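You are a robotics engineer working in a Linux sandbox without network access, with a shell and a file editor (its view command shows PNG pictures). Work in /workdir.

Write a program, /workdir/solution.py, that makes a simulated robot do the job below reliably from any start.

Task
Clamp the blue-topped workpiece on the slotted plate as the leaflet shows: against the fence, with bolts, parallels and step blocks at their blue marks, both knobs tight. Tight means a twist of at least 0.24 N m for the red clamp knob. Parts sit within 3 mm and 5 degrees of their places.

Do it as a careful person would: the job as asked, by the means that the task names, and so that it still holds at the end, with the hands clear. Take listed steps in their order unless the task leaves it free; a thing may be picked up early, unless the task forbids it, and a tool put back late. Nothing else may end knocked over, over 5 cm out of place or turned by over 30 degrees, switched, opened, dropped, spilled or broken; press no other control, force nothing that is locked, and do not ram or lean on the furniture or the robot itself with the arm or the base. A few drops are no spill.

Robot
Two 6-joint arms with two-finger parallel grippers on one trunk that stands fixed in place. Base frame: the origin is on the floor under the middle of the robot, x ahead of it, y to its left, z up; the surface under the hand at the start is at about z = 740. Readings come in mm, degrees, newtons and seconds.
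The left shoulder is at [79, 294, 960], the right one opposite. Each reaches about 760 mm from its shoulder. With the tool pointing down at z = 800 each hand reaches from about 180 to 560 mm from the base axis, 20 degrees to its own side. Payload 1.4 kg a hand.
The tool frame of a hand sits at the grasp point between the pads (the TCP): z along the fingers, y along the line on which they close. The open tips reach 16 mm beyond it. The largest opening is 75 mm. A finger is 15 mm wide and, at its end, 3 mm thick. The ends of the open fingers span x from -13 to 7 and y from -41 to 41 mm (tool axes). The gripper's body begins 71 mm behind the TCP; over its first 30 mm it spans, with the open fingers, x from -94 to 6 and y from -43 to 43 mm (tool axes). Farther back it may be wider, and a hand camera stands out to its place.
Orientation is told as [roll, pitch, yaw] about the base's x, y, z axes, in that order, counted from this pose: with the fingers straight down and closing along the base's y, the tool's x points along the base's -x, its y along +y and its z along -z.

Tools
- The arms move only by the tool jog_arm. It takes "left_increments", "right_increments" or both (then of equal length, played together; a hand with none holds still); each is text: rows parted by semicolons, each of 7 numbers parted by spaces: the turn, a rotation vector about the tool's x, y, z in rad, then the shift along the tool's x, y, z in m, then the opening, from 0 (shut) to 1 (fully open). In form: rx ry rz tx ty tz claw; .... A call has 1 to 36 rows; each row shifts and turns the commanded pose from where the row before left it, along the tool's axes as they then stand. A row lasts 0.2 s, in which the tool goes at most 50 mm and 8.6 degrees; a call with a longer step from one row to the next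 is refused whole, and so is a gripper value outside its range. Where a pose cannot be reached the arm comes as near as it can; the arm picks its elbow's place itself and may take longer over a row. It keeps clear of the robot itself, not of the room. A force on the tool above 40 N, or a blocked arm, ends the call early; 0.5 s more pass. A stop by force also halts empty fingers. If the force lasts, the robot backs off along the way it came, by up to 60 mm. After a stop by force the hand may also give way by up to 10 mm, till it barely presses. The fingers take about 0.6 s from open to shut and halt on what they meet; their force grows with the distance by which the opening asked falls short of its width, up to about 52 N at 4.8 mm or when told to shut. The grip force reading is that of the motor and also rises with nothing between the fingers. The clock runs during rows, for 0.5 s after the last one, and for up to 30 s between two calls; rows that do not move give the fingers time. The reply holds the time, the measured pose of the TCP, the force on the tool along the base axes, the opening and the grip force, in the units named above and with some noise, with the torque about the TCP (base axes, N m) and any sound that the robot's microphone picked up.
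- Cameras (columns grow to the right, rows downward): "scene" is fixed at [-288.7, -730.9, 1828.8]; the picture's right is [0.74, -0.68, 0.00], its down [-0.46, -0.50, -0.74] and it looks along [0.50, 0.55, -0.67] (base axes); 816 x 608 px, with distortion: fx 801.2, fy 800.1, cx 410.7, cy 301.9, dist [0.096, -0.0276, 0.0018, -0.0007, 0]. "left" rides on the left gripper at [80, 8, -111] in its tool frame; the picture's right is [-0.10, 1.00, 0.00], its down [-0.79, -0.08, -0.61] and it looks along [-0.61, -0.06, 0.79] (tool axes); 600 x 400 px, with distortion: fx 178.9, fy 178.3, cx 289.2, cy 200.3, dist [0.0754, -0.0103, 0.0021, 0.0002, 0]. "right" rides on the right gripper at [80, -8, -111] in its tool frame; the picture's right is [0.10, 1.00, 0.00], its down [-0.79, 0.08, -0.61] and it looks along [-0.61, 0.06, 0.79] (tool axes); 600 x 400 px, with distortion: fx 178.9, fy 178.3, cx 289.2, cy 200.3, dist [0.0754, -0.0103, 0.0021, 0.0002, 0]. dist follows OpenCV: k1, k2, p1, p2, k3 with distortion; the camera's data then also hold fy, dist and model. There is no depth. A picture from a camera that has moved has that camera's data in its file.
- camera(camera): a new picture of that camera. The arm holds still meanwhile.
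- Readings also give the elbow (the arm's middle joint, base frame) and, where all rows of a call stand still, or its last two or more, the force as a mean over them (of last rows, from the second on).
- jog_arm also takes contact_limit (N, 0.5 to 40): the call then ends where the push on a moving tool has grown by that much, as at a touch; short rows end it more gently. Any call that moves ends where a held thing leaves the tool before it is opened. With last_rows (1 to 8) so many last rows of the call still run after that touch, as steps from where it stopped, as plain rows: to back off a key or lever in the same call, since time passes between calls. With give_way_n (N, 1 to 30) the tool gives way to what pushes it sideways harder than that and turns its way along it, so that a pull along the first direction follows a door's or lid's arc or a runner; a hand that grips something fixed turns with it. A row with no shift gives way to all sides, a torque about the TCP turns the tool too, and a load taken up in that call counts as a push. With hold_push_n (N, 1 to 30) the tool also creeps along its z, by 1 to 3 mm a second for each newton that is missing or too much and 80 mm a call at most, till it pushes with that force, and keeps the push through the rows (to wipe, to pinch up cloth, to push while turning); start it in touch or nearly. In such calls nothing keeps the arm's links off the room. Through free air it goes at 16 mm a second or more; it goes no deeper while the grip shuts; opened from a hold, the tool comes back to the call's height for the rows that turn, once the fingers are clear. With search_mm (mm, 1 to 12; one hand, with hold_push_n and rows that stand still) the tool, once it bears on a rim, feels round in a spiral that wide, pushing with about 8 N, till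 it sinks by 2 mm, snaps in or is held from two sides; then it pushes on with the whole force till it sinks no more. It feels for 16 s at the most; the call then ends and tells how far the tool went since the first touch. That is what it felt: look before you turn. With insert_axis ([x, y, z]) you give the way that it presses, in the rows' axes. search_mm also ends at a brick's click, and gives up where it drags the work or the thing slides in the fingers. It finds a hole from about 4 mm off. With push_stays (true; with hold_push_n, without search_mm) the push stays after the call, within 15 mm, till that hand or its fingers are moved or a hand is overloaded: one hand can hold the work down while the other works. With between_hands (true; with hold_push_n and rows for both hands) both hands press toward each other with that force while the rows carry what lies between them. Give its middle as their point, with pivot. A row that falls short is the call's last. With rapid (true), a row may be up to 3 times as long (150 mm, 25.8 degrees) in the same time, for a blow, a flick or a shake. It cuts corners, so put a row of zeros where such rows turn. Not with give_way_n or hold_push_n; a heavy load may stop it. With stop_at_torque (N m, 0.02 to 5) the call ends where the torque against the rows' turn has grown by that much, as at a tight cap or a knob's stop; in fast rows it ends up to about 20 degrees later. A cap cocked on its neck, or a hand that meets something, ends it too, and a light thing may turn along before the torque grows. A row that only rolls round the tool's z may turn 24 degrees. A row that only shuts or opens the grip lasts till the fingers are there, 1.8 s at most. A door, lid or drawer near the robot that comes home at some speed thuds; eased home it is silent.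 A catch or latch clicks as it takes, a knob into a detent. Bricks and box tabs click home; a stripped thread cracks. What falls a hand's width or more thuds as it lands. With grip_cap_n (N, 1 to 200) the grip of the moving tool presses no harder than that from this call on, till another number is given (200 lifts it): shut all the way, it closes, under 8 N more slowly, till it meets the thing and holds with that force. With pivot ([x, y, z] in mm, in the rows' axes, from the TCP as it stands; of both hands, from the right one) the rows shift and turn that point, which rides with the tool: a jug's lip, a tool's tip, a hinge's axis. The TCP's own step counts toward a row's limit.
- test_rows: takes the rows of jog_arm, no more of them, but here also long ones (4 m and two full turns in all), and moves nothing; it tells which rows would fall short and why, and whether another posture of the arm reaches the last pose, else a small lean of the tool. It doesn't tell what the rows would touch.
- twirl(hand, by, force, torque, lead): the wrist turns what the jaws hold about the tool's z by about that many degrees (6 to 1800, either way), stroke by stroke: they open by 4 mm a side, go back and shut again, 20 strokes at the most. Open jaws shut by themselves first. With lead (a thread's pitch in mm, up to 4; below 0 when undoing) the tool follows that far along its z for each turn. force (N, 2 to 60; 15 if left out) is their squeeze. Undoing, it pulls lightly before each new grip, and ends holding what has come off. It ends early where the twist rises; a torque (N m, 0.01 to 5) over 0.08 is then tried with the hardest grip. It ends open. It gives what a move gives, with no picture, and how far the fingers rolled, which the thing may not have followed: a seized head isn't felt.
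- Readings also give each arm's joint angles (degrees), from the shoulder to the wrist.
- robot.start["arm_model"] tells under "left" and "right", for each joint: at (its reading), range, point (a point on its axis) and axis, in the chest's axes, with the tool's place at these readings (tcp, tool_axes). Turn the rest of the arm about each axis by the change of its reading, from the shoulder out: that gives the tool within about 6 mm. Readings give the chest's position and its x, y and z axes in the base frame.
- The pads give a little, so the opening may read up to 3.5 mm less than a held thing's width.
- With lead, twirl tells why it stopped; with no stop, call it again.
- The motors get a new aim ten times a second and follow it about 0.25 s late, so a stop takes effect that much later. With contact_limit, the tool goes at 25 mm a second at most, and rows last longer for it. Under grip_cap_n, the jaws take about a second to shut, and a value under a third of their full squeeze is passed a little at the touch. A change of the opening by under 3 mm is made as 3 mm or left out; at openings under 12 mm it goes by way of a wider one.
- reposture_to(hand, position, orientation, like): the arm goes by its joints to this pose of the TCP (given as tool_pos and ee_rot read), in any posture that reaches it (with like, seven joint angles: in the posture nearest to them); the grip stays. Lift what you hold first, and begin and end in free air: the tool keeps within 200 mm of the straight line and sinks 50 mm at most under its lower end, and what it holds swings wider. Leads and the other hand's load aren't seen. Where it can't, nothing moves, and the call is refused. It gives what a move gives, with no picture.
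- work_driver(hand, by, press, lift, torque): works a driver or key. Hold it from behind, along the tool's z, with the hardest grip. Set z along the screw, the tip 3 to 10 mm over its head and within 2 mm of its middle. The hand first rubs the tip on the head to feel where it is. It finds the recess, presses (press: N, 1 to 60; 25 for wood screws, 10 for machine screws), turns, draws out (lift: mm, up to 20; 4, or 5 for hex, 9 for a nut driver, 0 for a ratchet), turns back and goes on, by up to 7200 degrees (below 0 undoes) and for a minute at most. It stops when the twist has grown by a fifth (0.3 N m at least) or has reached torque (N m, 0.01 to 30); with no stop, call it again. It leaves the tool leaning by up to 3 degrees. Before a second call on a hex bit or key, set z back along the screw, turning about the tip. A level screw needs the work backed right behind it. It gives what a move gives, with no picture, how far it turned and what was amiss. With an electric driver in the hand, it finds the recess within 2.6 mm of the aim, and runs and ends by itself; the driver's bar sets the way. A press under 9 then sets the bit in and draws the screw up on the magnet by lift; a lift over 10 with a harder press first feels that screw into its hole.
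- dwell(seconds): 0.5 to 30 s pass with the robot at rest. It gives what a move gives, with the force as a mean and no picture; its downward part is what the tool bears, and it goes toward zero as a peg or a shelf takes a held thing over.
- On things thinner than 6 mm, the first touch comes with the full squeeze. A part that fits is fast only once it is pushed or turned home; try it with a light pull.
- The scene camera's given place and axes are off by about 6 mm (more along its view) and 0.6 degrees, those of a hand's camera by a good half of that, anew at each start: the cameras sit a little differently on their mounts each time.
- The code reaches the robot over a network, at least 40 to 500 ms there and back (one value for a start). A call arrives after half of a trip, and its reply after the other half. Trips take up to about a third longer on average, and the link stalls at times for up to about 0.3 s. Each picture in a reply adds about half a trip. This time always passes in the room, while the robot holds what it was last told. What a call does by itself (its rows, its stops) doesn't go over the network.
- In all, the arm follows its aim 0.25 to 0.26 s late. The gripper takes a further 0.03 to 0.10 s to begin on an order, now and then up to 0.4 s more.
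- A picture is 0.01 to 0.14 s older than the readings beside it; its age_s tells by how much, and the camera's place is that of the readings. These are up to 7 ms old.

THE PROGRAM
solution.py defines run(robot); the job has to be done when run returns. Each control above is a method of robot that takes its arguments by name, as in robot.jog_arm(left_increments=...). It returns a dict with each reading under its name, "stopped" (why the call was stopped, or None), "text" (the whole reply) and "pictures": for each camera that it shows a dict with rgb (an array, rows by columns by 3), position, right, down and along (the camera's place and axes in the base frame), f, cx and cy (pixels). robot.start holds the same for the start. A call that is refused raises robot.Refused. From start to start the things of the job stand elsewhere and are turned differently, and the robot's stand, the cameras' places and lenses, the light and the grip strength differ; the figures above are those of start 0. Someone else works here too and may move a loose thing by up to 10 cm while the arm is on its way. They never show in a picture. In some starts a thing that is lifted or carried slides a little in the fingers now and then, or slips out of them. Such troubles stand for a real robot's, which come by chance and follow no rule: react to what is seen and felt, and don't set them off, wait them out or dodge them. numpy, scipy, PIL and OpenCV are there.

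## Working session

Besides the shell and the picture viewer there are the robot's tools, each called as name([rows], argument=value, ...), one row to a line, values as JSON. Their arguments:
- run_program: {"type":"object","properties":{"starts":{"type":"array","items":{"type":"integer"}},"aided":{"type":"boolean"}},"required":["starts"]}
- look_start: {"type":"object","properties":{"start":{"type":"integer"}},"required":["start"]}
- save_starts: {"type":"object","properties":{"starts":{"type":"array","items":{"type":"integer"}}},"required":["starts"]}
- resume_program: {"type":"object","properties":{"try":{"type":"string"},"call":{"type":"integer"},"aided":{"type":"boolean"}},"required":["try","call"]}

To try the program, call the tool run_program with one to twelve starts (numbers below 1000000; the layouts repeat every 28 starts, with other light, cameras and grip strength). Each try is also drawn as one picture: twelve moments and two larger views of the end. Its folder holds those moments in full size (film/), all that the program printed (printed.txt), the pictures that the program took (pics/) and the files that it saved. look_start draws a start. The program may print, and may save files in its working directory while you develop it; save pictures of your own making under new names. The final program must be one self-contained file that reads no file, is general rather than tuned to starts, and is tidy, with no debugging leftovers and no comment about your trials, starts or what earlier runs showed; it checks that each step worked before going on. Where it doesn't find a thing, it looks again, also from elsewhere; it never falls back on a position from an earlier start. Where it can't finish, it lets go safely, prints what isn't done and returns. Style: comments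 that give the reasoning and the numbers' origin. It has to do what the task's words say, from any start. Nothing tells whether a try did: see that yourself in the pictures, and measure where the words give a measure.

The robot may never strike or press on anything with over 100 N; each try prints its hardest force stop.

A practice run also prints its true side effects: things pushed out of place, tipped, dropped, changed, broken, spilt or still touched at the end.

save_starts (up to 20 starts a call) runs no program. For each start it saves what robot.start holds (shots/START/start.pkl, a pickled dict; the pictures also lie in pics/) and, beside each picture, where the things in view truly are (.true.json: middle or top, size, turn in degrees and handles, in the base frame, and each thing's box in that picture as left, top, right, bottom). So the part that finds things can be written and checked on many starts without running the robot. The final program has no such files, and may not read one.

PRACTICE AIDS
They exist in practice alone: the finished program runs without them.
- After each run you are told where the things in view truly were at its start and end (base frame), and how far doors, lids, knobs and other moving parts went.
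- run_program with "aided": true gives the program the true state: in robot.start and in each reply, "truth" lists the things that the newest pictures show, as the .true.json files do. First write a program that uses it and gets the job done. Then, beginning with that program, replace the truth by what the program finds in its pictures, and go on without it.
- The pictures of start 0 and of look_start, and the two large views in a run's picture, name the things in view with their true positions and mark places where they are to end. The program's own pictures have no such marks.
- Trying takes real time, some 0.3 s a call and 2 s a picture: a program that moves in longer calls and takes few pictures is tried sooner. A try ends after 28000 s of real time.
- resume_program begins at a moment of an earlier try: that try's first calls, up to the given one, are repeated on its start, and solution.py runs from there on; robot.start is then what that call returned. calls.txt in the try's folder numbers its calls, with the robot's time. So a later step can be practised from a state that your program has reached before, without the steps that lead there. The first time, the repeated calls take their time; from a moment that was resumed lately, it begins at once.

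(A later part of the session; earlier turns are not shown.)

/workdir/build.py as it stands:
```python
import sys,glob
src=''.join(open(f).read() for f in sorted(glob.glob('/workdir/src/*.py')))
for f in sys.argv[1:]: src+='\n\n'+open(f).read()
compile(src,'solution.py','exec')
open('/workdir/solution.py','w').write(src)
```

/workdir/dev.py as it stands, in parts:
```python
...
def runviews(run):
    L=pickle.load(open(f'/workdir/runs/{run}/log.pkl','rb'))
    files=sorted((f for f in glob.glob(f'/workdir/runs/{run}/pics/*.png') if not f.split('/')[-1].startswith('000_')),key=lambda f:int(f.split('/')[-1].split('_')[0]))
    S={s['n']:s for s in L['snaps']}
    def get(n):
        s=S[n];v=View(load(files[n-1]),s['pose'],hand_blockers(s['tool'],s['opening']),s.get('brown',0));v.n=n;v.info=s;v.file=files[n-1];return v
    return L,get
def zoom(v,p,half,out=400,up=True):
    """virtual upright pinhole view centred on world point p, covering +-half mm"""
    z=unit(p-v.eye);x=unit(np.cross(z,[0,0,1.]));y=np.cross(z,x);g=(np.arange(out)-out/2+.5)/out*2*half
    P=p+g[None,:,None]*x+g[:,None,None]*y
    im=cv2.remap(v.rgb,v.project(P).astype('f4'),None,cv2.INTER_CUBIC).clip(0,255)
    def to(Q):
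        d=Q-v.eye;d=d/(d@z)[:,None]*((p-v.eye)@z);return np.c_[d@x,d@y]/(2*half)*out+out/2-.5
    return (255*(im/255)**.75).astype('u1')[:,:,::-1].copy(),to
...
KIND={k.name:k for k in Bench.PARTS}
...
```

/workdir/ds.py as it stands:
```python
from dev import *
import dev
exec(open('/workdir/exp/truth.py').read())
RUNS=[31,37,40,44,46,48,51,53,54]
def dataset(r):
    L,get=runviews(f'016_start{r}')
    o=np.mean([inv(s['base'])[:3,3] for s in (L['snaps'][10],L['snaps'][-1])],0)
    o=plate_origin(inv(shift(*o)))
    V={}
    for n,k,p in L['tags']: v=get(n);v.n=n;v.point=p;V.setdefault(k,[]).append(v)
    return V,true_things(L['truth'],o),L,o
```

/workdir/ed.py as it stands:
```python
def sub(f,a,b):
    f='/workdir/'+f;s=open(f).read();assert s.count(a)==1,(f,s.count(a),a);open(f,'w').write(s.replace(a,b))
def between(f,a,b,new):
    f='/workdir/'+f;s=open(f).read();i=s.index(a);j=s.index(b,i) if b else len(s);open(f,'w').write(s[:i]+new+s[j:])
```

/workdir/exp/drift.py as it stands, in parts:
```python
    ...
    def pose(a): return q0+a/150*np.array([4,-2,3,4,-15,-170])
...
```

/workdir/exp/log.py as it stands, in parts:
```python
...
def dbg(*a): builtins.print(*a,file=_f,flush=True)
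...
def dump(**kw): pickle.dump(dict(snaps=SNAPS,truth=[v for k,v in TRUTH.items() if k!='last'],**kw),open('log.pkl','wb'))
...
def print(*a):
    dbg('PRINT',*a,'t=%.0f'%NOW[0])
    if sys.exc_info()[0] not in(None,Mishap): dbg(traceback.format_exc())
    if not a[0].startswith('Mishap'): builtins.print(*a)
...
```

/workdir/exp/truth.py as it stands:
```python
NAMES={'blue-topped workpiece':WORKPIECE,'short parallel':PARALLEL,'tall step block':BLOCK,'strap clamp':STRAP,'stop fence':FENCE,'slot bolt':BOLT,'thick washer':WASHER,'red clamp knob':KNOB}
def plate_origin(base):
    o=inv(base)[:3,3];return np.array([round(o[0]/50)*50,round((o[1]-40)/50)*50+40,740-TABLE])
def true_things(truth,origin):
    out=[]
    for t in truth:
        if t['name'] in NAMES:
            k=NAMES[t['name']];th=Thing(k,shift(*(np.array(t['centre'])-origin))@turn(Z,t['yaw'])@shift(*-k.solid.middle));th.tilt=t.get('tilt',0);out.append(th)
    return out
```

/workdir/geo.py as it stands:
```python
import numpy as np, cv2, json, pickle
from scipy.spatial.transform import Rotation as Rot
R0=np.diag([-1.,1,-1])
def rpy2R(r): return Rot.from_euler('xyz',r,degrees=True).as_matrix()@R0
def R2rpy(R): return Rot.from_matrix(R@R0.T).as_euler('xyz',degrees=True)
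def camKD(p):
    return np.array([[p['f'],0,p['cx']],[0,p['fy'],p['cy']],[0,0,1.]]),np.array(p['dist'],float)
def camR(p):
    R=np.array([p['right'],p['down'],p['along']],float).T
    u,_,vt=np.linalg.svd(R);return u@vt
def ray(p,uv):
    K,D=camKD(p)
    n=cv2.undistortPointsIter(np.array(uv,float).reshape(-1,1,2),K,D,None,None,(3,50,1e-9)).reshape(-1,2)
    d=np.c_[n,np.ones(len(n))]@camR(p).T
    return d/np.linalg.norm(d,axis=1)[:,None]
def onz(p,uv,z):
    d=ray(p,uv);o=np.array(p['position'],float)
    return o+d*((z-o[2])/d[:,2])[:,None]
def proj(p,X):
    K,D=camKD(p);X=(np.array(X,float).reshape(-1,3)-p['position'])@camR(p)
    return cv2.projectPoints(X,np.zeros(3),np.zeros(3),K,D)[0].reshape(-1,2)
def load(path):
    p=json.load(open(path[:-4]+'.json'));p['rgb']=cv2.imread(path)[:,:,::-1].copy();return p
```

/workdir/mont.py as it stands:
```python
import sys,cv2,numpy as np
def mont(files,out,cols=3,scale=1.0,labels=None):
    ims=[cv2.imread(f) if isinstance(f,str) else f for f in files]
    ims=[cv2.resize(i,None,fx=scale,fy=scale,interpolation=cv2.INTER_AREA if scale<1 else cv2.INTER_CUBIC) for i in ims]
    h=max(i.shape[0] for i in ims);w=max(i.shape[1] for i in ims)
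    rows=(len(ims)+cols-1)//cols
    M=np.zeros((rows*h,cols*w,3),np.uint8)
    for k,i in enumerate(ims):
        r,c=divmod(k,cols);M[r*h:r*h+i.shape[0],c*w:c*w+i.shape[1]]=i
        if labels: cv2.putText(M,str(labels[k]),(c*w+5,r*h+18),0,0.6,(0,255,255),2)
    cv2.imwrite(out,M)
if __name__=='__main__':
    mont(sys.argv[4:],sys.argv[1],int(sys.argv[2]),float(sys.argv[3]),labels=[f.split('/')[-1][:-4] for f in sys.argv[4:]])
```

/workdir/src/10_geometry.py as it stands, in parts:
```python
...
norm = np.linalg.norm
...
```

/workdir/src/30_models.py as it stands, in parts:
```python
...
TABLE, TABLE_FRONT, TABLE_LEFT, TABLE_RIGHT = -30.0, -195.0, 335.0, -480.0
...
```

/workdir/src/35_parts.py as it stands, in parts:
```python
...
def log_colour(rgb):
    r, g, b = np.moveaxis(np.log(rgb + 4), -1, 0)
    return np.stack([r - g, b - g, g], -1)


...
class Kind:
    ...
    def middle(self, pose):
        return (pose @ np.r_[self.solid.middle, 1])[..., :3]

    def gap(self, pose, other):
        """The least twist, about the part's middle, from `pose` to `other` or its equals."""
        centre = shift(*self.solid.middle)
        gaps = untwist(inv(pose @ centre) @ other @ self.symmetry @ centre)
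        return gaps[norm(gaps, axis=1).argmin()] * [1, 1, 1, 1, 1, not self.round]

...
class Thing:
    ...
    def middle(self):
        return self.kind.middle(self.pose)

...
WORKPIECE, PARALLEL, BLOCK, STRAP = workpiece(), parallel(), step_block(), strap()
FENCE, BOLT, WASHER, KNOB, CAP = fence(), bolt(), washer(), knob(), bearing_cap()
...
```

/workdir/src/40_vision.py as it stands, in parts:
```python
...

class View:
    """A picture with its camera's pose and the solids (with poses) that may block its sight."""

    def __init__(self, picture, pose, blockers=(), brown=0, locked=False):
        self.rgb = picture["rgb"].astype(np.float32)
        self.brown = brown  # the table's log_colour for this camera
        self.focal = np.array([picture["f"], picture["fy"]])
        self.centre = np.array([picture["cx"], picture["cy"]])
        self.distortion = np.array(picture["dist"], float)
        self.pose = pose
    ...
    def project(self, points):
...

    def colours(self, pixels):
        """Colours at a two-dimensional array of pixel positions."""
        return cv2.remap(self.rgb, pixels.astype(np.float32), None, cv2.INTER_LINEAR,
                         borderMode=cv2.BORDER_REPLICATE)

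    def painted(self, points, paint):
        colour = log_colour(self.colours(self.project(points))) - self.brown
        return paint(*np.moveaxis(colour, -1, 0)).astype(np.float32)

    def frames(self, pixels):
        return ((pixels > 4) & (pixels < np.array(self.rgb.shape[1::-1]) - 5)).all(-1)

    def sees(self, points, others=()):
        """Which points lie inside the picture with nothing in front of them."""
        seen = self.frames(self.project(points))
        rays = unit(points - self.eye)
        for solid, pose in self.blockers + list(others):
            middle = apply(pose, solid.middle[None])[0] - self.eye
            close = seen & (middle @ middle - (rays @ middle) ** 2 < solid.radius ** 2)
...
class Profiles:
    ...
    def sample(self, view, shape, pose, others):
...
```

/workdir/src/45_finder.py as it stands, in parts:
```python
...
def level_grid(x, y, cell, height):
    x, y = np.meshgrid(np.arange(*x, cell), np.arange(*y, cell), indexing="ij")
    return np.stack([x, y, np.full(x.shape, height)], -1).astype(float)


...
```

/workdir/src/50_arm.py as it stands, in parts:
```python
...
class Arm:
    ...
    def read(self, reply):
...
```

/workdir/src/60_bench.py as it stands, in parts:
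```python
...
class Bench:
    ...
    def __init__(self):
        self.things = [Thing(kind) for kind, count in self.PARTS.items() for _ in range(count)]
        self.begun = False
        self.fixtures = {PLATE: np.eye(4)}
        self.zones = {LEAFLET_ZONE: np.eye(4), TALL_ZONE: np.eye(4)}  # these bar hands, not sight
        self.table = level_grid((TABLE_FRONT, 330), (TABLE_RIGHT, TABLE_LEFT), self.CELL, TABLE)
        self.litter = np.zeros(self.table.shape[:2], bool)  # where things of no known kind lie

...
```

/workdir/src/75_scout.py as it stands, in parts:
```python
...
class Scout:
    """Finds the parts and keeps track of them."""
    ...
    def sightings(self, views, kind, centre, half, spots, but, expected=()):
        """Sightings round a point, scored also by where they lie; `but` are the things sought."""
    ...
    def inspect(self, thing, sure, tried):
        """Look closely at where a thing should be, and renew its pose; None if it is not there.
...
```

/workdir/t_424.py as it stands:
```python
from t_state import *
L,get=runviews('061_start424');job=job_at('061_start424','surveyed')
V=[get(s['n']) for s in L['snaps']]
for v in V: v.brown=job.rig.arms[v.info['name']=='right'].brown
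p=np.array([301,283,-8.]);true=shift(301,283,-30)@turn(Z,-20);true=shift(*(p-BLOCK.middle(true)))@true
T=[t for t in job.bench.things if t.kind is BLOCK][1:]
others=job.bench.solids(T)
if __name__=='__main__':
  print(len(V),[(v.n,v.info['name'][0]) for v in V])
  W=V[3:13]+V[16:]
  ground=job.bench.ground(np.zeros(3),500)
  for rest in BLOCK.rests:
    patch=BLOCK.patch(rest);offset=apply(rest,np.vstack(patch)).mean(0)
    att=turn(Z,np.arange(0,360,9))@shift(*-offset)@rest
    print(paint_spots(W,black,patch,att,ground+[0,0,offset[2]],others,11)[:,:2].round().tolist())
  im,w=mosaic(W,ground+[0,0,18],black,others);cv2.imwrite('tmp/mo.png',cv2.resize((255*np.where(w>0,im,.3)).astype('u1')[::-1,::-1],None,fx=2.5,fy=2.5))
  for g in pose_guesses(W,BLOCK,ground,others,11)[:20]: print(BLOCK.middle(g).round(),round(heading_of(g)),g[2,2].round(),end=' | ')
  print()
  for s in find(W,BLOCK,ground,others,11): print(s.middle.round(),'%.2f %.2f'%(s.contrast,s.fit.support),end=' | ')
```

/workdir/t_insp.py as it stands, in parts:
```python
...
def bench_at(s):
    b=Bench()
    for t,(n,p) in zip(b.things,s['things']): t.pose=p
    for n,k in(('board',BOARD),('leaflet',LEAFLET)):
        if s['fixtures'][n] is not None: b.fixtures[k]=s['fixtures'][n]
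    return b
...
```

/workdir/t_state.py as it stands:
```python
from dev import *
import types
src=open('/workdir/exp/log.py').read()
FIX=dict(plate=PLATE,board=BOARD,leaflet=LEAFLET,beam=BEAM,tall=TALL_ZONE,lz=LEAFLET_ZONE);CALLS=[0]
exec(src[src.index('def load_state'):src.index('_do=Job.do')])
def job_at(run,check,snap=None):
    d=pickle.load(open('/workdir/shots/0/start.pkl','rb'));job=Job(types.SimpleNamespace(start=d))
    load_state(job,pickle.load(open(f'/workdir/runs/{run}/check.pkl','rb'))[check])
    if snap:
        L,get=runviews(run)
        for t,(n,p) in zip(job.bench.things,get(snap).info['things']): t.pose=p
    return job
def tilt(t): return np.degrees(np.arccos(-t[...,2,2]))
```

```bash
cd /workdir && export OMP_NUM_THREADS=1 && cat t_find.py | head -30; cat > t_424b.py <<'E'
from t_424 import *
import dev
N={v.n:v for v in V};B0={v.n:v.brown.copy() for v in V}
for t in job.bench.things:
    if t.kind is PARALLEL and t.pose[Y,3]<0: t.pose=None
T[0].pose=None
tour0=[N[n] for n in range(9,14)]+[N[n] for n in range(22,27)];tour1=[N[n] for n in range(27,40)]
for xmax in (330,370):
  job.bench.table=level_grid((TABLE_FRONT,xmax),(TABLE_RIGHT,TABLE_LEFT),2.5,TABLE)
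  lit=np.zeros(job.bench.table.shape[:2],bool);lit[:len(job.bench.litter)]=job.bench.litter[:len(lit)];job.bench.litter=lit
  for dim in (0,.5):
    for v in V: v.brown=B0[v.n]-[0,0,dim]
    for name,W,c,h,k in(('t0',tour0,np.zeros(3),500,11),('t1',tour1,np.zeros(3),500,11),('near',[N[12],N[38]],np.array([306,274,-19.]),35,2)):
        t0=time.time();S=job.scout.sightings(W,BLOCK,c,h,k,T)
        print(xmax,dim,name,'%.0fs'%(time.time()-t0),' | '.join('%.2f (%.2f+%.2f) %s up%.0f'%(s.score,s.contrast,s.fit.support,s.middle.round(),s.pose[2,2]) for s in S[:3]))
E
python t_424b.py
```

```text
from ds import *
import sys
def prep(r):
    V,T,L,o=dataset(r);views=V['cal']+V['survey']
    for name in('left','right'):
        b=table_brown([v for v in V['cal'] if v.info['name']==name])
        for vs in V.values():
            for v in vs:
                if v.info['name']==name: v.brown=b
    return V,T,L,o,views
if __name__=='__main__':
  KINDS=[k for k in (WORKPIECE,PARALLEL,BLOCK,STRAP,FENCE,BOLT,WASHER,KNOB) if len(sys.argv)<3 or k.name[:3] in sys.argv[2]]
  for r in eval(sys.argv[1]):
    V,T,L,o,views=prep(r);t0=time.time()
    B=find_board(V['survey']);t1=time.time();F=find_leaflet(V['survey'])
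    tr={t['name']:(np.array(t['centre'])-o,t['yaw']) for t in L['truth']}
    print(r,'board %.2f'%B.support,untwist(B.pose)[[0,1,5]],tr.get('clamping kit board')[0][:2],'leaf',untwist(F)[[0,1,5]],tr.get('milling setup leaflet'))
    others=[(PLATE,np.eye(4)),(LEAFLET,F)]
    g=level_grid((TABLE_FRONT,330),(-480,TABLE_LEFT),2.5,TABLE);loc=apply(inv(B.pose),g);g[...,2]+=8*((abs(loc[...,0])<150)&(abs(loc[...,1])<62))
    for kind in KINDS:
        t0=time.time();S=find(V['survey'],kind,g,others);out=[]
        for s in S[:3 if kind in(WORKPIECE,FENCE) else 4]:
            t=min((t for t in T if t.kind is kind),key=lambda t:norm(t.middle-kind.middle(s.pose)));e=kind.gap(t.pose,s.pose)
            out.append('%.2f+%.2f '%(s.contrast,s.fit.support)+('[%.0f %.0f%s]'%(norm(e[:3]),norm(e[3:]),' T%d'%t.tilt if t.tilt else '') if norm(e[:3])<20 else 'X(%d,%d)'%tuple(kind.middle(s.pose)[:2])))
        print('    %-10s %.1fs'%(kind.name,time.time()-t0),' | '.join(out))
330 0 t0 4s 0.48 (0.37+0.11) [142. 275.  -8.] up1 | 0.38 (0.41+0.06) [138. 245. -16.] up0 | 0.35 (0.38+0.14) [301. 275. -18.] up0
330 0 t1 4s 0.81 (0.59+0.22) [288. 282.  -8.] up1 | 0.75 (0.60+0.15) [144. 246.  -7.] up1 | 0.75 (0.60+0.23) [309. 281. -24.] up-1
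330 0 near 1s 0.43 (0.43+0.07) [297. 273. -23.] up-1 | 0.17 (0.45+0.12) [302. 284.  -7.] up1 | -0.04 (0.45+0.21) [310. 282. -25.] up-1
330 0.5 t0 3s 1.38 (0.83+0.55) [303. 283.  -8.] up1 | 0.85 (0.69+0.24) [312. 282. -28.] up-1 | 0.50 (0.35+0.15) [ 24. 243.  -6.] up1
330 0.5 t1 3s 0.99 (0.72+0.34) [312. 281. -29.] up-1 | 0.83 (0.63+0.19) [293. 282.  -8.] up1 | 0.76 (0.64+0.20) [303. 291. -18.] up0
330 0.5 near 1s 1.34 (0.86+0.48) [302. 283.  -6.] up1 | 0.85 (0.71+0.22) [311. 282. -26.] up-1
370 0 t0 4s 0.68 (0.42+0.55) [303. 283.  -8.] up1 | 0.48 (0.37+0.11) [142. 275.  -8.] up1 | 0.38 (0.41+0.06) [138. 245. -16.] up0
370 0 t1 4s 1.38 (0.78+0.60) [304. 284.  -8.] up1 | 0.81 (0.59+0.22) [288. 282.  -8.] up1 | 0.75 (0.60+0.15) [144. 246.  -7.] up1
370 0 near 1s 0.43 (0.43+0.07) [297. 273. -23.] up-1 | 0.17 (0.45+0.12) [302. 284.  -7.] up1 | -0.04 (0.45+0.21) [310. 282. -25.] up-1
370 0.5 t0 3s 1.38 (0.83+0.55) [303. 283.  -8.] up1 | 0.84 (0.68+0.24) [312. 282. -29.] up-1 | 0.50 (0.35+0.15) [ 24. 243.  -6.] up1
370 0.5 t1 3s 1.49 (0.89+0.60) [304. 284.  -8.] up1 | 0.99 (0.71+0.36) [312. 281. -28.] up-1 | 0.71 (0.51+0.20) [145. 246.  -7.] up1
370 0.5 near 1s 1.34 (0.86+0.48) [302. 283.  -6.] up1 | 0.85 (0.71+0.22) [311. 282. -26.] up-1
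```

```bash
cd /workdir && cat t_insp.py | cut -c1-220; cat ds.py | cut -c1-220; grep -n "black" src/*.py | cut -c1-170; ls runs | grep -E "^0(4[5-9]|5[0-3])" | wc -l; for d in runs/04[5-9]_* runs/05[0-3]_*; do [ -d $d/pics ] && echo $d $(ls $d/pics | wc -l); done | awk '$2>100' | wc -l
```

```text
from dev import *
import re,types
exec(open('/workdir/exp/truth.py').read())
def bench_at(s):
    b=Bench()
    for t,(n,p) in zip(b.things,s['things']): t.pose=p
    for n,k in(('board',BOARD),('leaflet',LEAFLET)):
        if s['fixtures'][n] is not None: b.fixtures[k]=s['fixtures'][n]
    return b
if __name__=='__main__':
 for run in sys.argv[1:]:
  L,get=runviews(run);o=plate_origin(L['snaps'][-1]['base']);T=true_things(L['truth'],o)
  txt=open(f'runs/{run}/dbg.txt').read();last=None
  def rep(s):
    t=min((t for t in T if t.kind is s.kind),key=lambda t:norm(t.middle-s.middle));e=s.kind.gap(t.pose,s.pose)
    return '%.2f(%.2f+%.2f)'%(s.score,s.contrast,s.fit.support)+('[%.0f %.0f%s]'%(norm(t.middle-s.middle),norm(e[3:]),' T%d'%t.tilt if t.tilt else '') if norm(t.middle-s.middle)<20 else 'X(%d,%d)'%tuple(s.middle[:2]))
  n0=int(re.search(r'sightings bolt \[\d+, \d+, (\d+)\]',txt).group(1))
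  views=[get(s['n']) for s in L['snaps'] if s['n']<=n0 and s['brown'].any()]
  b=bench_at(L['snaps'][-1]);sc=Scout(types.SimpleNamespace(bench=b))
  for k in Bench.PARTS:
    t0=time.time();S=sc.sightings(views,k,np.zeros(3),500,6,b.things);print(run[4:],'%-10s %.1fs'%(k.name,time.time()-t0),' | '.join(rep(s) for s in S[:Bench.PARTS[k]+1]))
  for m in re.finditer(r'sightings ([a-z ]+) \[(\d+), (\d+)\].*\n  inspect.*?\(([-\d.]+) ([-\d.]+)',txt):
    k=KIND[m.group(1)];vs=[get(int(m.group(i))) for i in(2,3)];b=bench_at(vs[0].info);sc=Scout(types.SimpleNamespace(bench=b))
    t=min((t for t in b.things if t.kind is k and t.pose is not None),key=lambda t:norm(t.pose[:2,3]-[float(m.group(4)),float(m.group(5))]))
    S=sc.sightings(vs,k,t.middle,35,2,[t],[t.pose]);print('    close',k.name,' | '.join(rep(s) for s in S[:2]))
from dev import *
import dev
exec(open('/workdir/exp/truth.py').read())
RUNS=[31,37,40,44,46,48,51,53,54]
def dataset(r):
    L,get=runviews(f'016_start{r}')
    o=np.mean([inv(s['base'])[:3,3] for s in (L['snaps'][10],L['snaps'][-1])],0)
    o=plate_origin(inv(shift(*o)))
    V={}
    for n,k,p in L['tags']: v=get(n);v.n=n;v.point=p;V.setdefault(k,[]).append(v)
    return V,true_things(L['truth'],o),L,o
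src/35_parts.py:22:def black(red, blue, light):
src/35_parts.py:177:    return Kind("step block", Solid(*slabs), black, slabs, turns(1),
src/35_parts.py:187:    return Kind("strap", Solid(*pieces), black, pieces, turns(1),
src/35_parts.py:206:    return Kind("bolt", Solid(head, shank, marks=thread), black, [head, rod(4, 5.5, 48)], turns(2),
src/75_scout.py:74:            weight = 0.2 if bare and kind.paint is not black else 0.8
src/75_scout.py:127:        # Its own shadow can score as well as a black part, so where it is expected comes first.
70
69
```

```bash
cd /workdir && export OMP_NUM_THREADS=1 && cp -r src tmp/src_v3 && python - <<'E'
from ed import *
sub('src/40_vision.py','''    def colours(self, pixels):
        """Colours at a two-dimensional array of pixel positions."""
        return cv2.remap(self.rgb, pixels.astype(np.float32), None, cv2.INTER_LINEAR,
                         borderMode=cv2.BORDER_REPLICATE)

    def painted(self, points, paint):
        colour = log_colour(self.colours(self.project(points))) - self.brown
        return paint(*np.moveaxis(colour, -1, 0)).astype(np.float32)
''','''    def colours(self, pixels):
        """Colours at a two-dimensional array of pixel positions."""
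        return sample(self.rgb, pixels)

    @functools.cached_property
    def shade(self):
        """How much darker than usual the table is round each pixel, over a few parts' width."""
        red, blue, light = np.moveaxis(log_colour(self.rgb) - self.brown, -1, 0)
        table = 1.0 * (np.hypot(red, blue) < 0.12)
        return np.maximum(-cv2.blur(table * light, (91, 91)) / (cv2.blur(table, (91, 91)) + 0.02), 0)

    def painted(self, points, paint):
        pixels = self.project(points)
        red, blue, light = np.moveaxis(log_colour(self.colours(pixels)) - self.brown, -1, 0)
        if paint is black:  # or else the table would pass for it, as in the leaflet's shadow
            light += sample(self.shade, pixels)
        return paint(red, blue, light).astype(np.float32)
''')
sub('src/40_vision.py','''class View:
''','''def sample(image, pixels):
    return cv2.remap(image, pixels.astype(np.float32), None, cv2.INTER_LINEAR,
                     borderMode=cv2.BORDER_REPLICATE)


class View:
''')
sub('src/60_bench.py','(TABLE_FRONT, 330)','(TABLE_FRONT, 370)')
E
grep -n "\.brown" src/*.py | cut -c1-170
cat > t_424c.py <<'E'
from t_state import *
L,get=runviews('061_start424')
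import re,types
from t_insp import bench_at
V={s['n']:get(s['n']) for s in L['snaps'] if s['brown'].any()}
b=bench_at(L['snaps'][-1]);sc=Scout(types.SimpleNamespace(bench=b));b.begun=True
T=[t for t in b.things if t.kind is BLOCK][1:];T[0].pose=None
tour0=[V[n] for n in range(9,14)]+[V[n] for n in range(22,27)];tour1=[V[n] for n in range(27,40)]
for name,W,c,h,k in(('t0',tour0,np.zeros(3),500,11),('t1',tour1,np.zeros(3),500,11),('near',[V[12],V[38]],np.array([306,274,-19.]),35,2)):
    t0=time.time();S=sc.sightings(W,BLOCK,c,h,k,T)
    print(name,'%.0fs'%(time.time()-t0),' | '.join('%.2f (%.2f+%.2f) %s up%.0f'%(s.score,s.contrast,s.fit.support,s.middle.round(),s.pose[2,2]) for s in S[:3]))
print([float(sample(V[n].shade,V[n].project(np.array([[[301,283,-8.]]])))[0,0].round(2)) for n in (12,38,36)])
E
python t_424c.py
```

```text
src/40_vision.py:15:        self.brown = brown  # the table's log_colour for this camera
src/40_vision.py:46:        red, blue, light = np.moveaxis(log_colour(self.rgb) - self.brown, -1, 0)
src/40_vision.py:52:        red, blue, light = np.moveaxis(log_colour(self.colours(pixels)) - self.brown, -1, 0)
src/50_arm.py:124:        self.brown = np.zeros(3)  # the table's colour in this hand's camera
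src/70_rig.py:67:            return View(picture, inv(plate_in_camera(model.state)), blockers, arm.brown, locked)
src/70_rig.py:117:        arm.brown[:] = table_brown(views)
t0 3s 1.09 (0.83+0.55) [303. 283.  -8.] up1 | 0.40 (0.43+0.05) [138. 244. -16.] up0 | 0.25 (0.68+0.19) [313. 281. -25.] up-1
t1 4s 0.91 (0.70+0.34) [312. 281. -29.] up-1 | 0.79 (0.57+0.22) [144. 249.  -7.] up1 | 0.70 (0.62+0.16) [303. 292. -19.] up0
near 1s 1.00 (0.84+0.48) [302. 283.  -6.] up1 | 0.22 (0.70+0.22) [311. 282. -26.] up-1 | -0.20 (0.48+0.12) [326. 278.  -6.] up1
[0.68, 0.79, 0.65]
```

```bash
cd /workdir && export OMP_NUM_THREADS=1 && python - <<'E'
from ed import *
sub('src/40_vision.py','''        if paint is black:  # or else the table would pass for it, as in the leaflet's shadow
''','''        if paint in (black, not_table):  # in a wide shadow the table itself would pass for these
''')
E
python t_424c.py; cat > t_shade.py <<'E'
from t_insp import *
NEW=View.__dict__['shade']
def mode(new):
    View.shade=NEW if new else property(lambda s:np.zeros((4,4)))
def judge(S,T,kind,near=None):
    T=[t for t in T if t.kind is kind and (near is None or norm(t.middle-near)<30)]
    def right(s,t):
        e=kind.gap(t.pose,s.pose);return norm(t.middle-s.middle)<7 and (norm(e[3:])<15 or t.tilt or kind is STRAP and norm(e[3:])>165)
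    good=[max([s.score for s in S if right(s,t)],default=0) for t in T]
    bad=max([s.score for s in S if not any(right(s,t) for t in T) and (near is not None or all(norm(s.middle-t.middle)>45 for t in ALL if t.kind.paint is black))],default=0)
    return good,bad
R=[]
for run in sys.argv[1:]:
  run=run.split('/')[-1];L,get=runviews(run);o=plate_origin(L['snaps'][-1]['base'])
  txt=open(f'runs/{run}/dbg.txt').read();n0=int(re.search(r'sightings bolt \[\d+, \d+, (\d+)\]',txt).group(1))
  tr={(t['name'],tuple(t['centre'])):t for s in L['snaps'] if s['n']<=n0 for t in s['truth'] or []}
  ALL=true_things(list(tr.values()),o);out={}
  for new in (0,1):
    mode(new);views=[get(s['n']) for s in L['snaps'] if s['n']<=n0 and s['brown'].any()]
    b=bench_at(L['snaps'][-1]);sc=Scout(types.SimpleNamespace(bench=b))
    if not new: b.table=b.table[:-16]
    for k in (BLOCK,STRAP,BOLT): out['far',k.name,0,new]=judge(sc.sightings(views,k,np.zeros(3),500,11,b.things),ALL,k)
    for m in re.finditer(r'sightings (step block|strap|bolt) \[(\d+), (\d+)\].*\n(?:.*\n){0,2}?  inspect.*?\(([-\d.]+) ([-\d.]+)',txt):
      k=KIND[m.group(1)];vs=[get(int(m.group(i))) for i in(2,3)];b=bench_at(vs[0].info);sc=Scout(types.SimpleNamespace(bench=b));b.begun=True;b.litter[:]=True
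      if not new: b.table=b.table[:-16]
      C=[t for t in b.things if t.kind is k and t.pose is not None]
      if not C or not vs[1].info['truth']: continue
      t=min(C,key=lambda t:norm(t.pose[:2,3]-[float(m.group(4)),float(m.group(5))]))
      out['near',k.name,vs[0].n,new]=judge(sc.sightings(vs,k,t.middle,35,2,[t],[t.pose]),true_things(vs[1].info['truth'],o),k,t.middle)
  for key in out:
    if key[3]==0: R.append((run,*key[:3],*out[key],*out[key[:3]+(1,)]))
  pickle.dump(R,open('tmp/shade.pkl','wb'));print(run,'%.0f'%time.process_time(),flush=True)
E
timeout 560 python t_shade.py runs/053_* runs/052_* | tail -3
```

```text
t0 3s 1.38 (0.83+0.55) [303. 283.  -8.] up1 | 0.79 (0.68+0.19) [313. 281. -25.] up-1 | 0.40 (0.43+0.05) [138. 244. -16.] up0
t1 4s 0.96 (0.70+0.34) [312. 281. -29.] up-1 | 0.79 (0.57+0.22) [144. 249.  -7.] up1 | 0.70 (0.62+0.16) [303. 292. -19.] up0
near 1s 1.32 (0.84+0.48) [302. 283.  -6.] up1 | 0.84 (0.70+0.22) [311. 282. -26.] up-1 | 0.60 (0.48+0.12) [326. 278.  -6.] up1
[0.68, 0.79, 0.65]
053_start379 485
053_start383 522
052_start338 558
```

```bash
cd /workdir && cat > t_shade2.py <<'E'
import pickle,numpy as np
R=pickle.load(open('tmp/shade.pkl','rb'));print(len({r[0] for r in R}),'runs')
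for w in('far','near'):
  for k in('step block','strap','bolt'):
    Q=[r for r in R if r[1]==w and r[2]==k];g0=np.concatenate([r[4] for r in Q]);g1=np.concatenate([r[6] for r in Q]);b0=np.array([r[5] for r in Q]);b1=np.array([r[7] for r in Q])
    f=lambda a,q:np.percentile(a,q).round(2)
    print(w,k,len(g0),'true 0/10/50:',f(g0,[0,10,50]),'->',f(g1,[0,10,50]),'<.9:',(g0<.9).sum(),(g1<.9).sum(),' wrong 50/90/100:',f(b0,[50,90,100]),'->',f(b1,[50,90,100]))
for r in R:
    if any(b<a-.15 for a,b in zip(r[4],r[6])) or r[1]=='near' and r[6] and r[7]>max(r[6])-.1: print(r[:4],np.round(r[4],2),round(r[5],2),'->',np.round(r[6],2),round(r[7],2))
E
python t_shade2.py
```

```text
13 runs
far step block 26 true 0/10/50: [0.   1.03 1.42] -> [0.84 1.12 1.42] <.9: 1 1  wrong 50/90/100: [0.   0.   0.58] -> [0. 0. 0.]
far strap 26 true 0/10/50: [1.04 1.21 1.39] -> [1.03 1.19 1.39] <.9: 0 0  wrong 50/90/100: [0. 0. 0.] -> [0. 0. 0.]
far bolt 26 true 0/10/50: [1.24 1.38 1.56] -> [1.24 1.38 1.56] <.9: 0 0  wrong 50/90/100: [0.5  0.54 0.66] -> [0.5  0.54 0.66]
near step block 49 true 0/10/50: [0.77 1.06 1.32] -> [0.86 1.01 1.29] <.9: 1 2  wrong 50/90/100: [0.74 0.88 1.33] -> [0.73 0.9  1.26]
near strap 48 true 0/10/50: [0.92 1.09 1.37] -> [0.87 1.07 1.39] <.9: 0 2  wrong 50/90/100: [0.   0.78 1.75] -> [0.   0.78 1.75]
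near bolt 27 true 0/10/50: [0.   1.34 1.54] -> [0.   1.34 1.54] <.9: 1 1  wrong 50/90/100: [0.61 0.69 1.44] -> [0.6  0.69 1.44]
('053_start364', 'near', 'step block', 127) [1.41] 0.59 -> [1.17] 0
('053_start364', 'near', 'step block', 159) [1.44] 0.66 -> [1.27] 0.47
('053_start368', 'near', 'step block', 208) [1.14] 0.62 -> [0.86] 0.52
('053_start368', 'near', 'step block', 217) [1.21] 0.7 -> [1.05] 0.6
('053_start369', 'near', 'bolt', 40) [0] 1.44 -> [0] 1.44
('053_start372', 'near', 'step block', 198) [1.13] 0.7 -> [0.95] 0.56
('053_start375', 'near', 'step block', 142) [1.14] 0.7 -> [0.88] 0
('053_start375', 'near', 'strap', 266) [1.03] 0.74 -> [0.87] 0.72
```

```bash
cd /workdir && export OMP_NUM_THREADS=1 && python - <<'E'
from t_insp import *
ims=[]
for run,n,kind in(('053_start364',127,BLOCK),('053_start368',208,BLOCK),('053_start375',142,BLOCK),('053_start375',266,STRAP)):
    L,get=runviews(run)
    txt=open(f'runs/{run}/dbg.txt').read();m=re.search(r'sightings [a-z ]+ \[%d, (\d+)\] \S+ \[([^]]*)\]'%n,txt);p=np.array([float(x) for x in m.group(2).split()])
    for k in(n,int(m.group(1))):
        v=get(k);red,blue,light=np.moveaxis(log_colour(v.rgb)-v.brown,-1,0);w=cv2.blur(1.*(np.hypot(red,blue)<.12),(91,91));u=v.project(p[None,None])
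        print(run,k,p,'shade %.2f share %.2f'%(sample(v.shade,u)[0,0],sample(w,u)[0,0]));ims.append(zoom(v,p,70,250)[0])
mont(ims,'tmp/f.png',4)
E
```

```text
053_start364 127 [143.  84.  -8.] shade 0.26 share 0.33
053_start364 128 [143.  84.  -8.] shade 0.71 share 0.36
053_start368 208 [118. 170.  -7.] shade 0.16 share 0.60
053_start368 209 [118. 170.  -7.] shade 0.48 share 0.71
053_start375 142 [136. 161.  -7.] shade 0.48 share 0.48
053_start375 143 [136. 161.  -7.] shade 0.33 share 0.52
053_start375 266 [-125.   31.  -26.] shade 0.14 share 0.65
053_start375 267 [-125.   31.  -26.] shade 0.26 share 0.42
```

View /workdir/tmp/f.png

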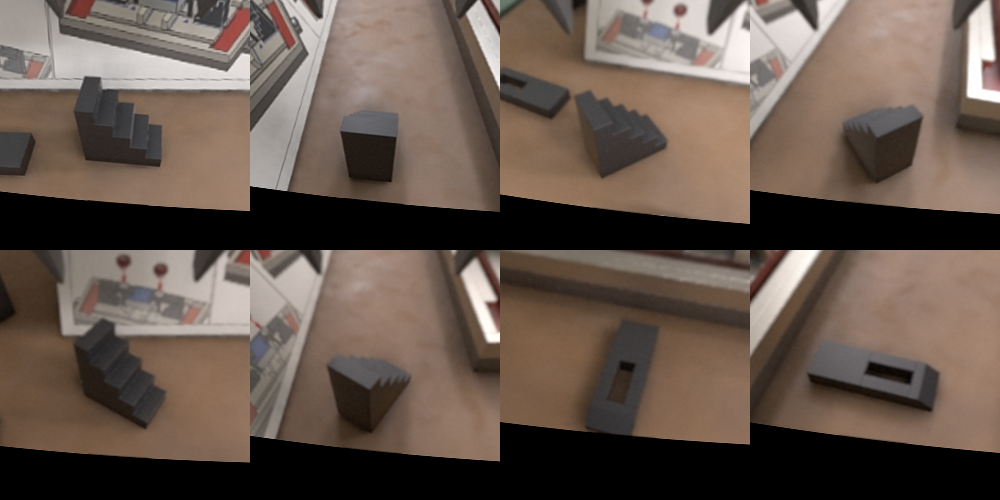

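```bash
cd /workdir && export OMP_NUM_THREADS=1 && python - <<'E'
from ed import *
sub('src/40_vision.py','''        """How much darker than usual the table is round each pixel, over a few parts' width."""
        red, blue, light = np.moveaxis(log_colour(self.rgb) - self.brown, -1, 0)
        table = 1.0 * (np.hypot(red, blue) < 0.12)
        return np.maximum(-cv2.blur(table * light, (91, 91)) / (cv2.blur(table, (91, 91)) + 0.02), 0)
''','''        """How much darker than usual the table is round each pixel, over a few parts' width.

        The sides of black parts mirror the table's hue, so the brighter pixels count most.
        """
        red, blue, light = np.moveaxis(log_colour(self.rgb) - self.brown, -1, 0)
        table = 1.0 * (np.hypot(red, blue) < 0.12)
        power, share = (cv2.blur(image, (91, 91)) + 0.005
                        for image in (table * np.exp(4 * light.clip(max=0.3)), table))
        return np.maximum(-np.log(power / share) / 4 - 0.1, 0)
''')
E
python t_424c.py; python - <<'E'
from t_insp import *
for run,n,kind in(('053_start364',127,BLOCK),('053_start368',208,BLOCK),('053_start375',142,BLOCK),('053_start375',266,STRAP)):
    L,get=runviews(run)
    txt=open(f'runs/{run}/dbg.txt').read();m=re.search(r'sightings [a-z ]+ \[%d, (\d+)\] \S+ \[([^]]*)\]'%n,txt);p=np.array([float(x) for x in m.group(2).split()])
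    for k in(n,int(m.group(1))):
        v=get(k);print(run,k,p,'shade %.2f'%(sample(v.shade,v.project(p[None,None]))[0,0]))
E
timeout 520 python t_shade.py runs/053_* | tail -1; python t_shade2.py
```

```text
t0 4s 1.38 (0.84+0.55) [303. 283.  -8.] up1 | 0.83 (0.68+0.23) [310. 282. -27.] up-1 | 0.39 (0.41+0.06) [138. 245. -16.] up0
t1 4s 1.49 (0.89+0.60) [304. 284.  -8.] up1 | 1.00 (0.72+0.36) [312. 281. -28.] up-1 | 0.75 (0.60+0.15) [144. 246.  -7.] up1
near 1s 1.35 (0.87+0.48) [302. 283.  -6.] up1 | 0.87 (0.71+0.23) [310. 282. -24.] up-1
[0.46, 0.55, 0.43]
053_start364 127 [143.  84.  -8.] shade 0.00
053_start364 128 [143.  84.  -8.] shade 0.00
053_start368 208 [118. 170.  -7.] shade 0.00
053_start368 209 [118. 170.  -7.] shade 0.00
053_start375 142 [136. 161.  -7.] shade 0.01
053_start375 143 [136. 161.  -7.] shade 0.00
053_start375 266 [-125.   31.  -26.] shade 0.00
053_start375 267 [-125.   31.  -26.] shade 0.00
053_start378 472
10 runs
far step block 20 true 0/10/50: [0.   0.97 1.43] -> [0.   0.96 1.41] <.9: 1 1  wrong 50/90/100: [0. 0. 0.] -> [0. 0. 0.]
far strap 20 true 0/10/50: [1.04 1.2  1.39] -> [1.04 1.2  1.4 ] <.9: 0 0  wrong 50/90/100: [0. 0. 0.] -> [0. 0. 0.]
far bolt 20 true 0/10/50: [1.24 1.37 1.56] -> [1.24 1.37 1.56] <.9: 0 0  wrong 50/90/100: [0.51 0.55 0.66] -> [0.51 0.55 0.66]
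near step block 40 true 0/10/50: [0.77 1.09 1.31] -> [1.   1.13 1.31] <.9: 1 0  wrong 50/90/100: [0.74 0.91 1.33] -> [0.76 0.94 1.32]
near strap 39 true 0/10/50: [0.92 1.09 1.35] -> [0.92 1.08 1.35] <.9: 0 0  wrong 50/90/100: [0.   0.77 1.75] -> [0.   0.77 1.75]
near bolt 21 true 0/10/50: [0.   1.33 1.55] -> [0.   1.33 1.55] <.9: 1 1  wrong 50/90/100: [0.61 0.71 1.44] -> [0.61 0.71 1.44]
('053_start369', 'near', 'bolt', 40) [0] 1.44 -> [0] 1.44
```

```bash
cd /workdir && export OMP_NUM_THREADS=1 && python - <<'E'
import pickle,numpy as np
R=pickle.load(open('tmp/shade.pkl','rb'))
for r in R:
    if r[1]=='far' and min(r[6])<1.05: print(r[:4],np.round(r[4],2),'->',np.round(r[6],2))
E
grep -hE "sightings step block" runs/053_start368/dbg.txt | head -6 | cut -c1-200; grep -n "litter" src/*.py | cut -c1-150; grep -n "def chart" -A16 src/60_bench.py
```

```text
('053_start368', 'far', 'step block', 0) [0.93 0.  ] -> [0.93 0.  ]
('053_start372', 'far', 'step block', 0) [0.97 1.33] -> [0.96 1.33]
('053_start372', 'far', 'strap', 0) [1.2  1.04] -> [1.2  1.04]
   sightings step block [24, 25, 26] 0.68+0.38 [306. 279. -24.] | 0.67+0.26 [119. 167.  -9.] | 0.60+0.30 [ 22. 221. -27.] | 0.64+0.25 [147. 252. -28.]
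   sightings step block [24, 25, 26] 0.68+0.38 [306. 279. -24.] | 0.67+0.26 [119. 167.  -9.] | 0.56+0.26 [114. 174. -24.] | 0.48+0.21 [303. 282.  -7.]
   sightings step block [27, 28] 0.21+0.16 [ 134. -265.   -3.] | 0.24+0.11 [ 134. -263.  -23.]
   sightings step block [40, 41] 
   sightings step block [208, 209] 0.76+0.38 [118. 170.  -7.] | 0.55+0.16 [108. 185. -16.] | 0.39+0.09 [105. 163. -25.]
   sightings step block [217, 218] 0.75+0.46 [-126.  -77.   -7.] | 0.59+0.19 [-119.  -81.  -26.]
src/60_bench.py:74:        self.litter = np.zeros(self.table.shape[:2], bool)  # where things of no known kind lie
src/60_bench.py:99:        return cells.clip(0, np.subtract(self.litter.shape, 1))
src/60_bench.py:101:    def in_litter(self, points):
src/60_bench.py:104:        return (self.litter[i, j] * (self.LITTER_TOP - points[..., 2])).max(-1, initial=0)
src/60_bench.py:110:        litter = cv2.morphologyEx(np.uint8(covered > 0.75), cv2.MORPH_OPEN, np.ones((3, 3))) > 0
src/60_bench.py:112:        self.litter = litter & ~near_known
src/60_bench.py:116:        taken = self.litter | (self.relief(but).below(self.table)[..., 0] > TABLE + 1)
src/75_scout.py:73:            bare = self.bench.begun and not self.bench.in_litter(apply(s.pose, kind.skin))
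src/80_planner.py:96:        litter = self.rig.bench.in_litter(apply(tools, np.hstack([tips, tips * [1, -1, 1]])))
src/80_planner.py:97:        self.costs[:, i, j] += np.where(room < 0, np.inf, 2.5 / (room.clip(0) + 1) + litter / 4)
106:    def chart(self, views):
107-        """Note where something unknown covers the table."""
108-        covered, _ = mosaic(views, self.table, not_table, self.solids())
109-        # A part hides some table in each view; only what is never bare has a footing there.
110-        litter = cv2.morphologyEx(np.uint8(covered > 0.75), cv2.MORPH_OPEN, np.ones((3, 3))) > 0
111-        near_known = Relief(self.solids(), TABLE).below(self.table)[..., 4] > TABLE + 1
112-        self.litter = litter & ~near_known
113-
114-    def free_spots(self, kind, but):
115-        """Points of the table where a part can be put down, and the free room round each."""
116-        taken = self.litter | (self.relief(but).below(self.table)[..., 0] > TABLE + 1)
117-        taken[:6] = taken[:, -6:] = True  # the table's front and left edges
118-        room = cv2.distanceTransform(np.uint8(~taken), cv2.DIST_L2, 5) * self.CELL
119-        spots, room = self.table[::4, ::4].reshape(-1, 3), room[::4, ::4].ravel()
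120-        enough = room > kind.solid.radius + 4
121-        return spots[enough], room[enough]
```

```bash
cd /workdir && export OMP_NUM_THREADS=1 && grep -n "TABLE_FRONT" src/*.py | cut -c1-170; grep -n "def table_spots" -A16 src/80_planner.py; python - <<'E'
from dev import *
L,get=runviews('061_start424')
for n in(12,38):
    v=get(n);P=level_grid((320,420),(295,320),2,TABLE)
    c=(log_colour(v.colours(v.project(P)))-v.brown).mean(1);print(n,[(int(x),round(float(np.hypot(a[0],a[1])),2)) for x,a in zip(P[::2,0,0],c[::2])])
E
```

```text
src/30_models.py:64:TABLE, TABLE_FRONT, TABLE_LEFT, TABLE_RIGHT = -30.0, -195.0, 335.0, -480.0
src/30_models.py:76:    """Whether a part can have its middle there. TABLE_FRONT is 5 mm short of the table's edge
src/30_models.py:78:    return point[X] > TABLE_FRONT - 2.5 and TABLE_RIGHT + 4 < point[Y] < TABLE_LEFT + 10
src/35_parts.py:274:TALL_ZONE = Solid(box(TABLE_FRONT, 330, TABLE_RIGHT, TABLE_LEFT, TABLE, TABLE + 86))
src/45_finder.py:76:    points = level_grid((TABLE_FRONT, 300), (TABLE_RIGHT, TABLE_LEFT), 3, height)
src/60_bench.py:73:        self.table = level_grid((TABLE_FRONT, 370), (TABLE_RIGHT, TABLE_LEFT), self.CELL, TABLE)
141:def table_spots(rig, kind, point, but=()):
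142-    """Free spots of the table: three where both arms reach best, and one near a point."""
143-    spots, room = rig.bench.free_spots(kind, but)
144-    far = np.max([norm((spots - arm.shoulder)[:, :2], axis=1) for arm in rig.arms], 0)
145-    cramped = ramp(spots[:, X] - rig.arms[0].shoulder[X], 230, 170)  # the wrist would meet the trunk
146-    chosen = []
147-    for distance in (far, far, far, norm(spots - point, axis=1)):
148-        cost = distance / 60 - np.minimum(room, 70) / 15 + 2.5 * cramped
149-        cost += sum(10 * (norm(spots - spot, axis=1) < 70) for spot in chosen)
150-        chosen.append(spots[cost.argmin()])
151-    return chosen
152-
153-
154-def table_stops(rig, thing, relief):
155-    kind, stops = thing.kind, []
156-    spots = table_spots(rig, kind, thing.middle, [thing])
157-    # An upright part is left so; any other may have to be turned over step by step. Near the
12 [(320, 0.06), (324, 0.09), (328, 0.08), (332, 0.09), (336, 0.11), (340, 0.11), (344, 0.1), (348, 0.08), (352, 0.08), (356, 0.06), (360, 0.06), (364, 0.05), (368, 0.05), (372, 0.06), (376, 0.04), (380, 0.04), (384, 0.03), (388, 0.04), (392, 0.03), (396, 0.16), (400, 0.31), (404, 0.3), (408, 0.29), (412, 0.29), (416, 0.29)]
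38 [(320, 0.09), (324, 0.13), (328, 0.14), (332, 0.13), (336, 0.11), (340, 0.14), (344, 0.19), (348, 0.17), (352, 0.14), (356, 0.14), (360, 0.17), (364, 0.19), (368, 0.19), (372, 0.07), (376, 0.05), (380, 0.05), (384, 0.05), (388, 0.05), (392, 0.04), (396, 0.05), (400, 0.3), (404, 0.3), (408, 0.29), (412, 0.29), (416, 0.29)]
```

```bash
cd /workdir && export OMP_NUM_THREADS=1 && python - <<'E'
from ed import *
sub('src/60_bench.py','''        self.table = level_grid((TABLE_FRONT, 370)''','''        # The map runs on past the arms' reach, since a part is matched with the table round it.
        self.table = level_grid((TABLE_FRONT, 370)''')
E
python build.py && cp solution.py tmp/final_v4.py && diff tmp/final_v3.py solution.py; grep -nEi "dbg|truth|pickle|open\(|debug|trial|TODO|hook" solution.py | head -3
```

```text
643a644,648
> def sample(image, pixels):
>     return cv2.remap(image, pixels.astype(np.float32), None, cv2.INTER_LINEAR,
>                      borderMode=cv2.BORDER_REPLICATE)
> 
> 
675,676c680,692
<         return cv2.remap(self.rgb, pixels.astype(np.float32), None, cv2.INTER_LINEAR,
<                          borderMode=cv2.BORDER_REPLICATE)
---
>         return sample(self.rgb, pixels)
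> 
>     @functools.cached_property
>     def shade(self):
>         """How much darker than usual the table is round each pixel, over a few parts' width.
> 
>         The sides of black parts mirror the table's hue, so the brighter pixels count most.
>         """
>         red, blue, light = np.moveaxis(log_colour(self.rgb) - self.brown, -1, 0)
>         table = 1.0 * (np.hypot(red, blue) < 0.12)
>         power, share = (cv2.blur(image, (91, 91)) + 0.005
>                         for image in (table * np.exp(4 * light.clip(max=0.3)), table))
>         return np.maximum(-np.log(power / share) / 4 - 0.1, 0)
679,680c695,699
<         colour = log_colour(self.colours(self.project(points))) - self.brown
<         return paint(*np.moveaxis(colour, -1, 0)).astype(np.float32)
---
>         pixels = self.project(points)
>         red, blue, light = np.moveaxis(log_colour(self.colours(pixels)) - self.brown, -1, 0)
>         if paint in (black, not_table):  # in a wide shadow the table itself would pass for these
>             light += sample(self.shade, pixels)
>         return paint(red, blue, light).astype(np.float32)
1517c1536,1537
<         self.table = level_grid((TABLE_FRONT, 330), (TABLE_RIGHT, TABLE_LEFT), self.CELL, TABLE)
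---
>         # The map runs on past the arms' reach, since a part is matched with the table round it.
>         self.table = level_grid((TABLE_FRONT, 370), (TABLE_RIGHT, TABLE_LEFT), self.CELL, TABLE)
```

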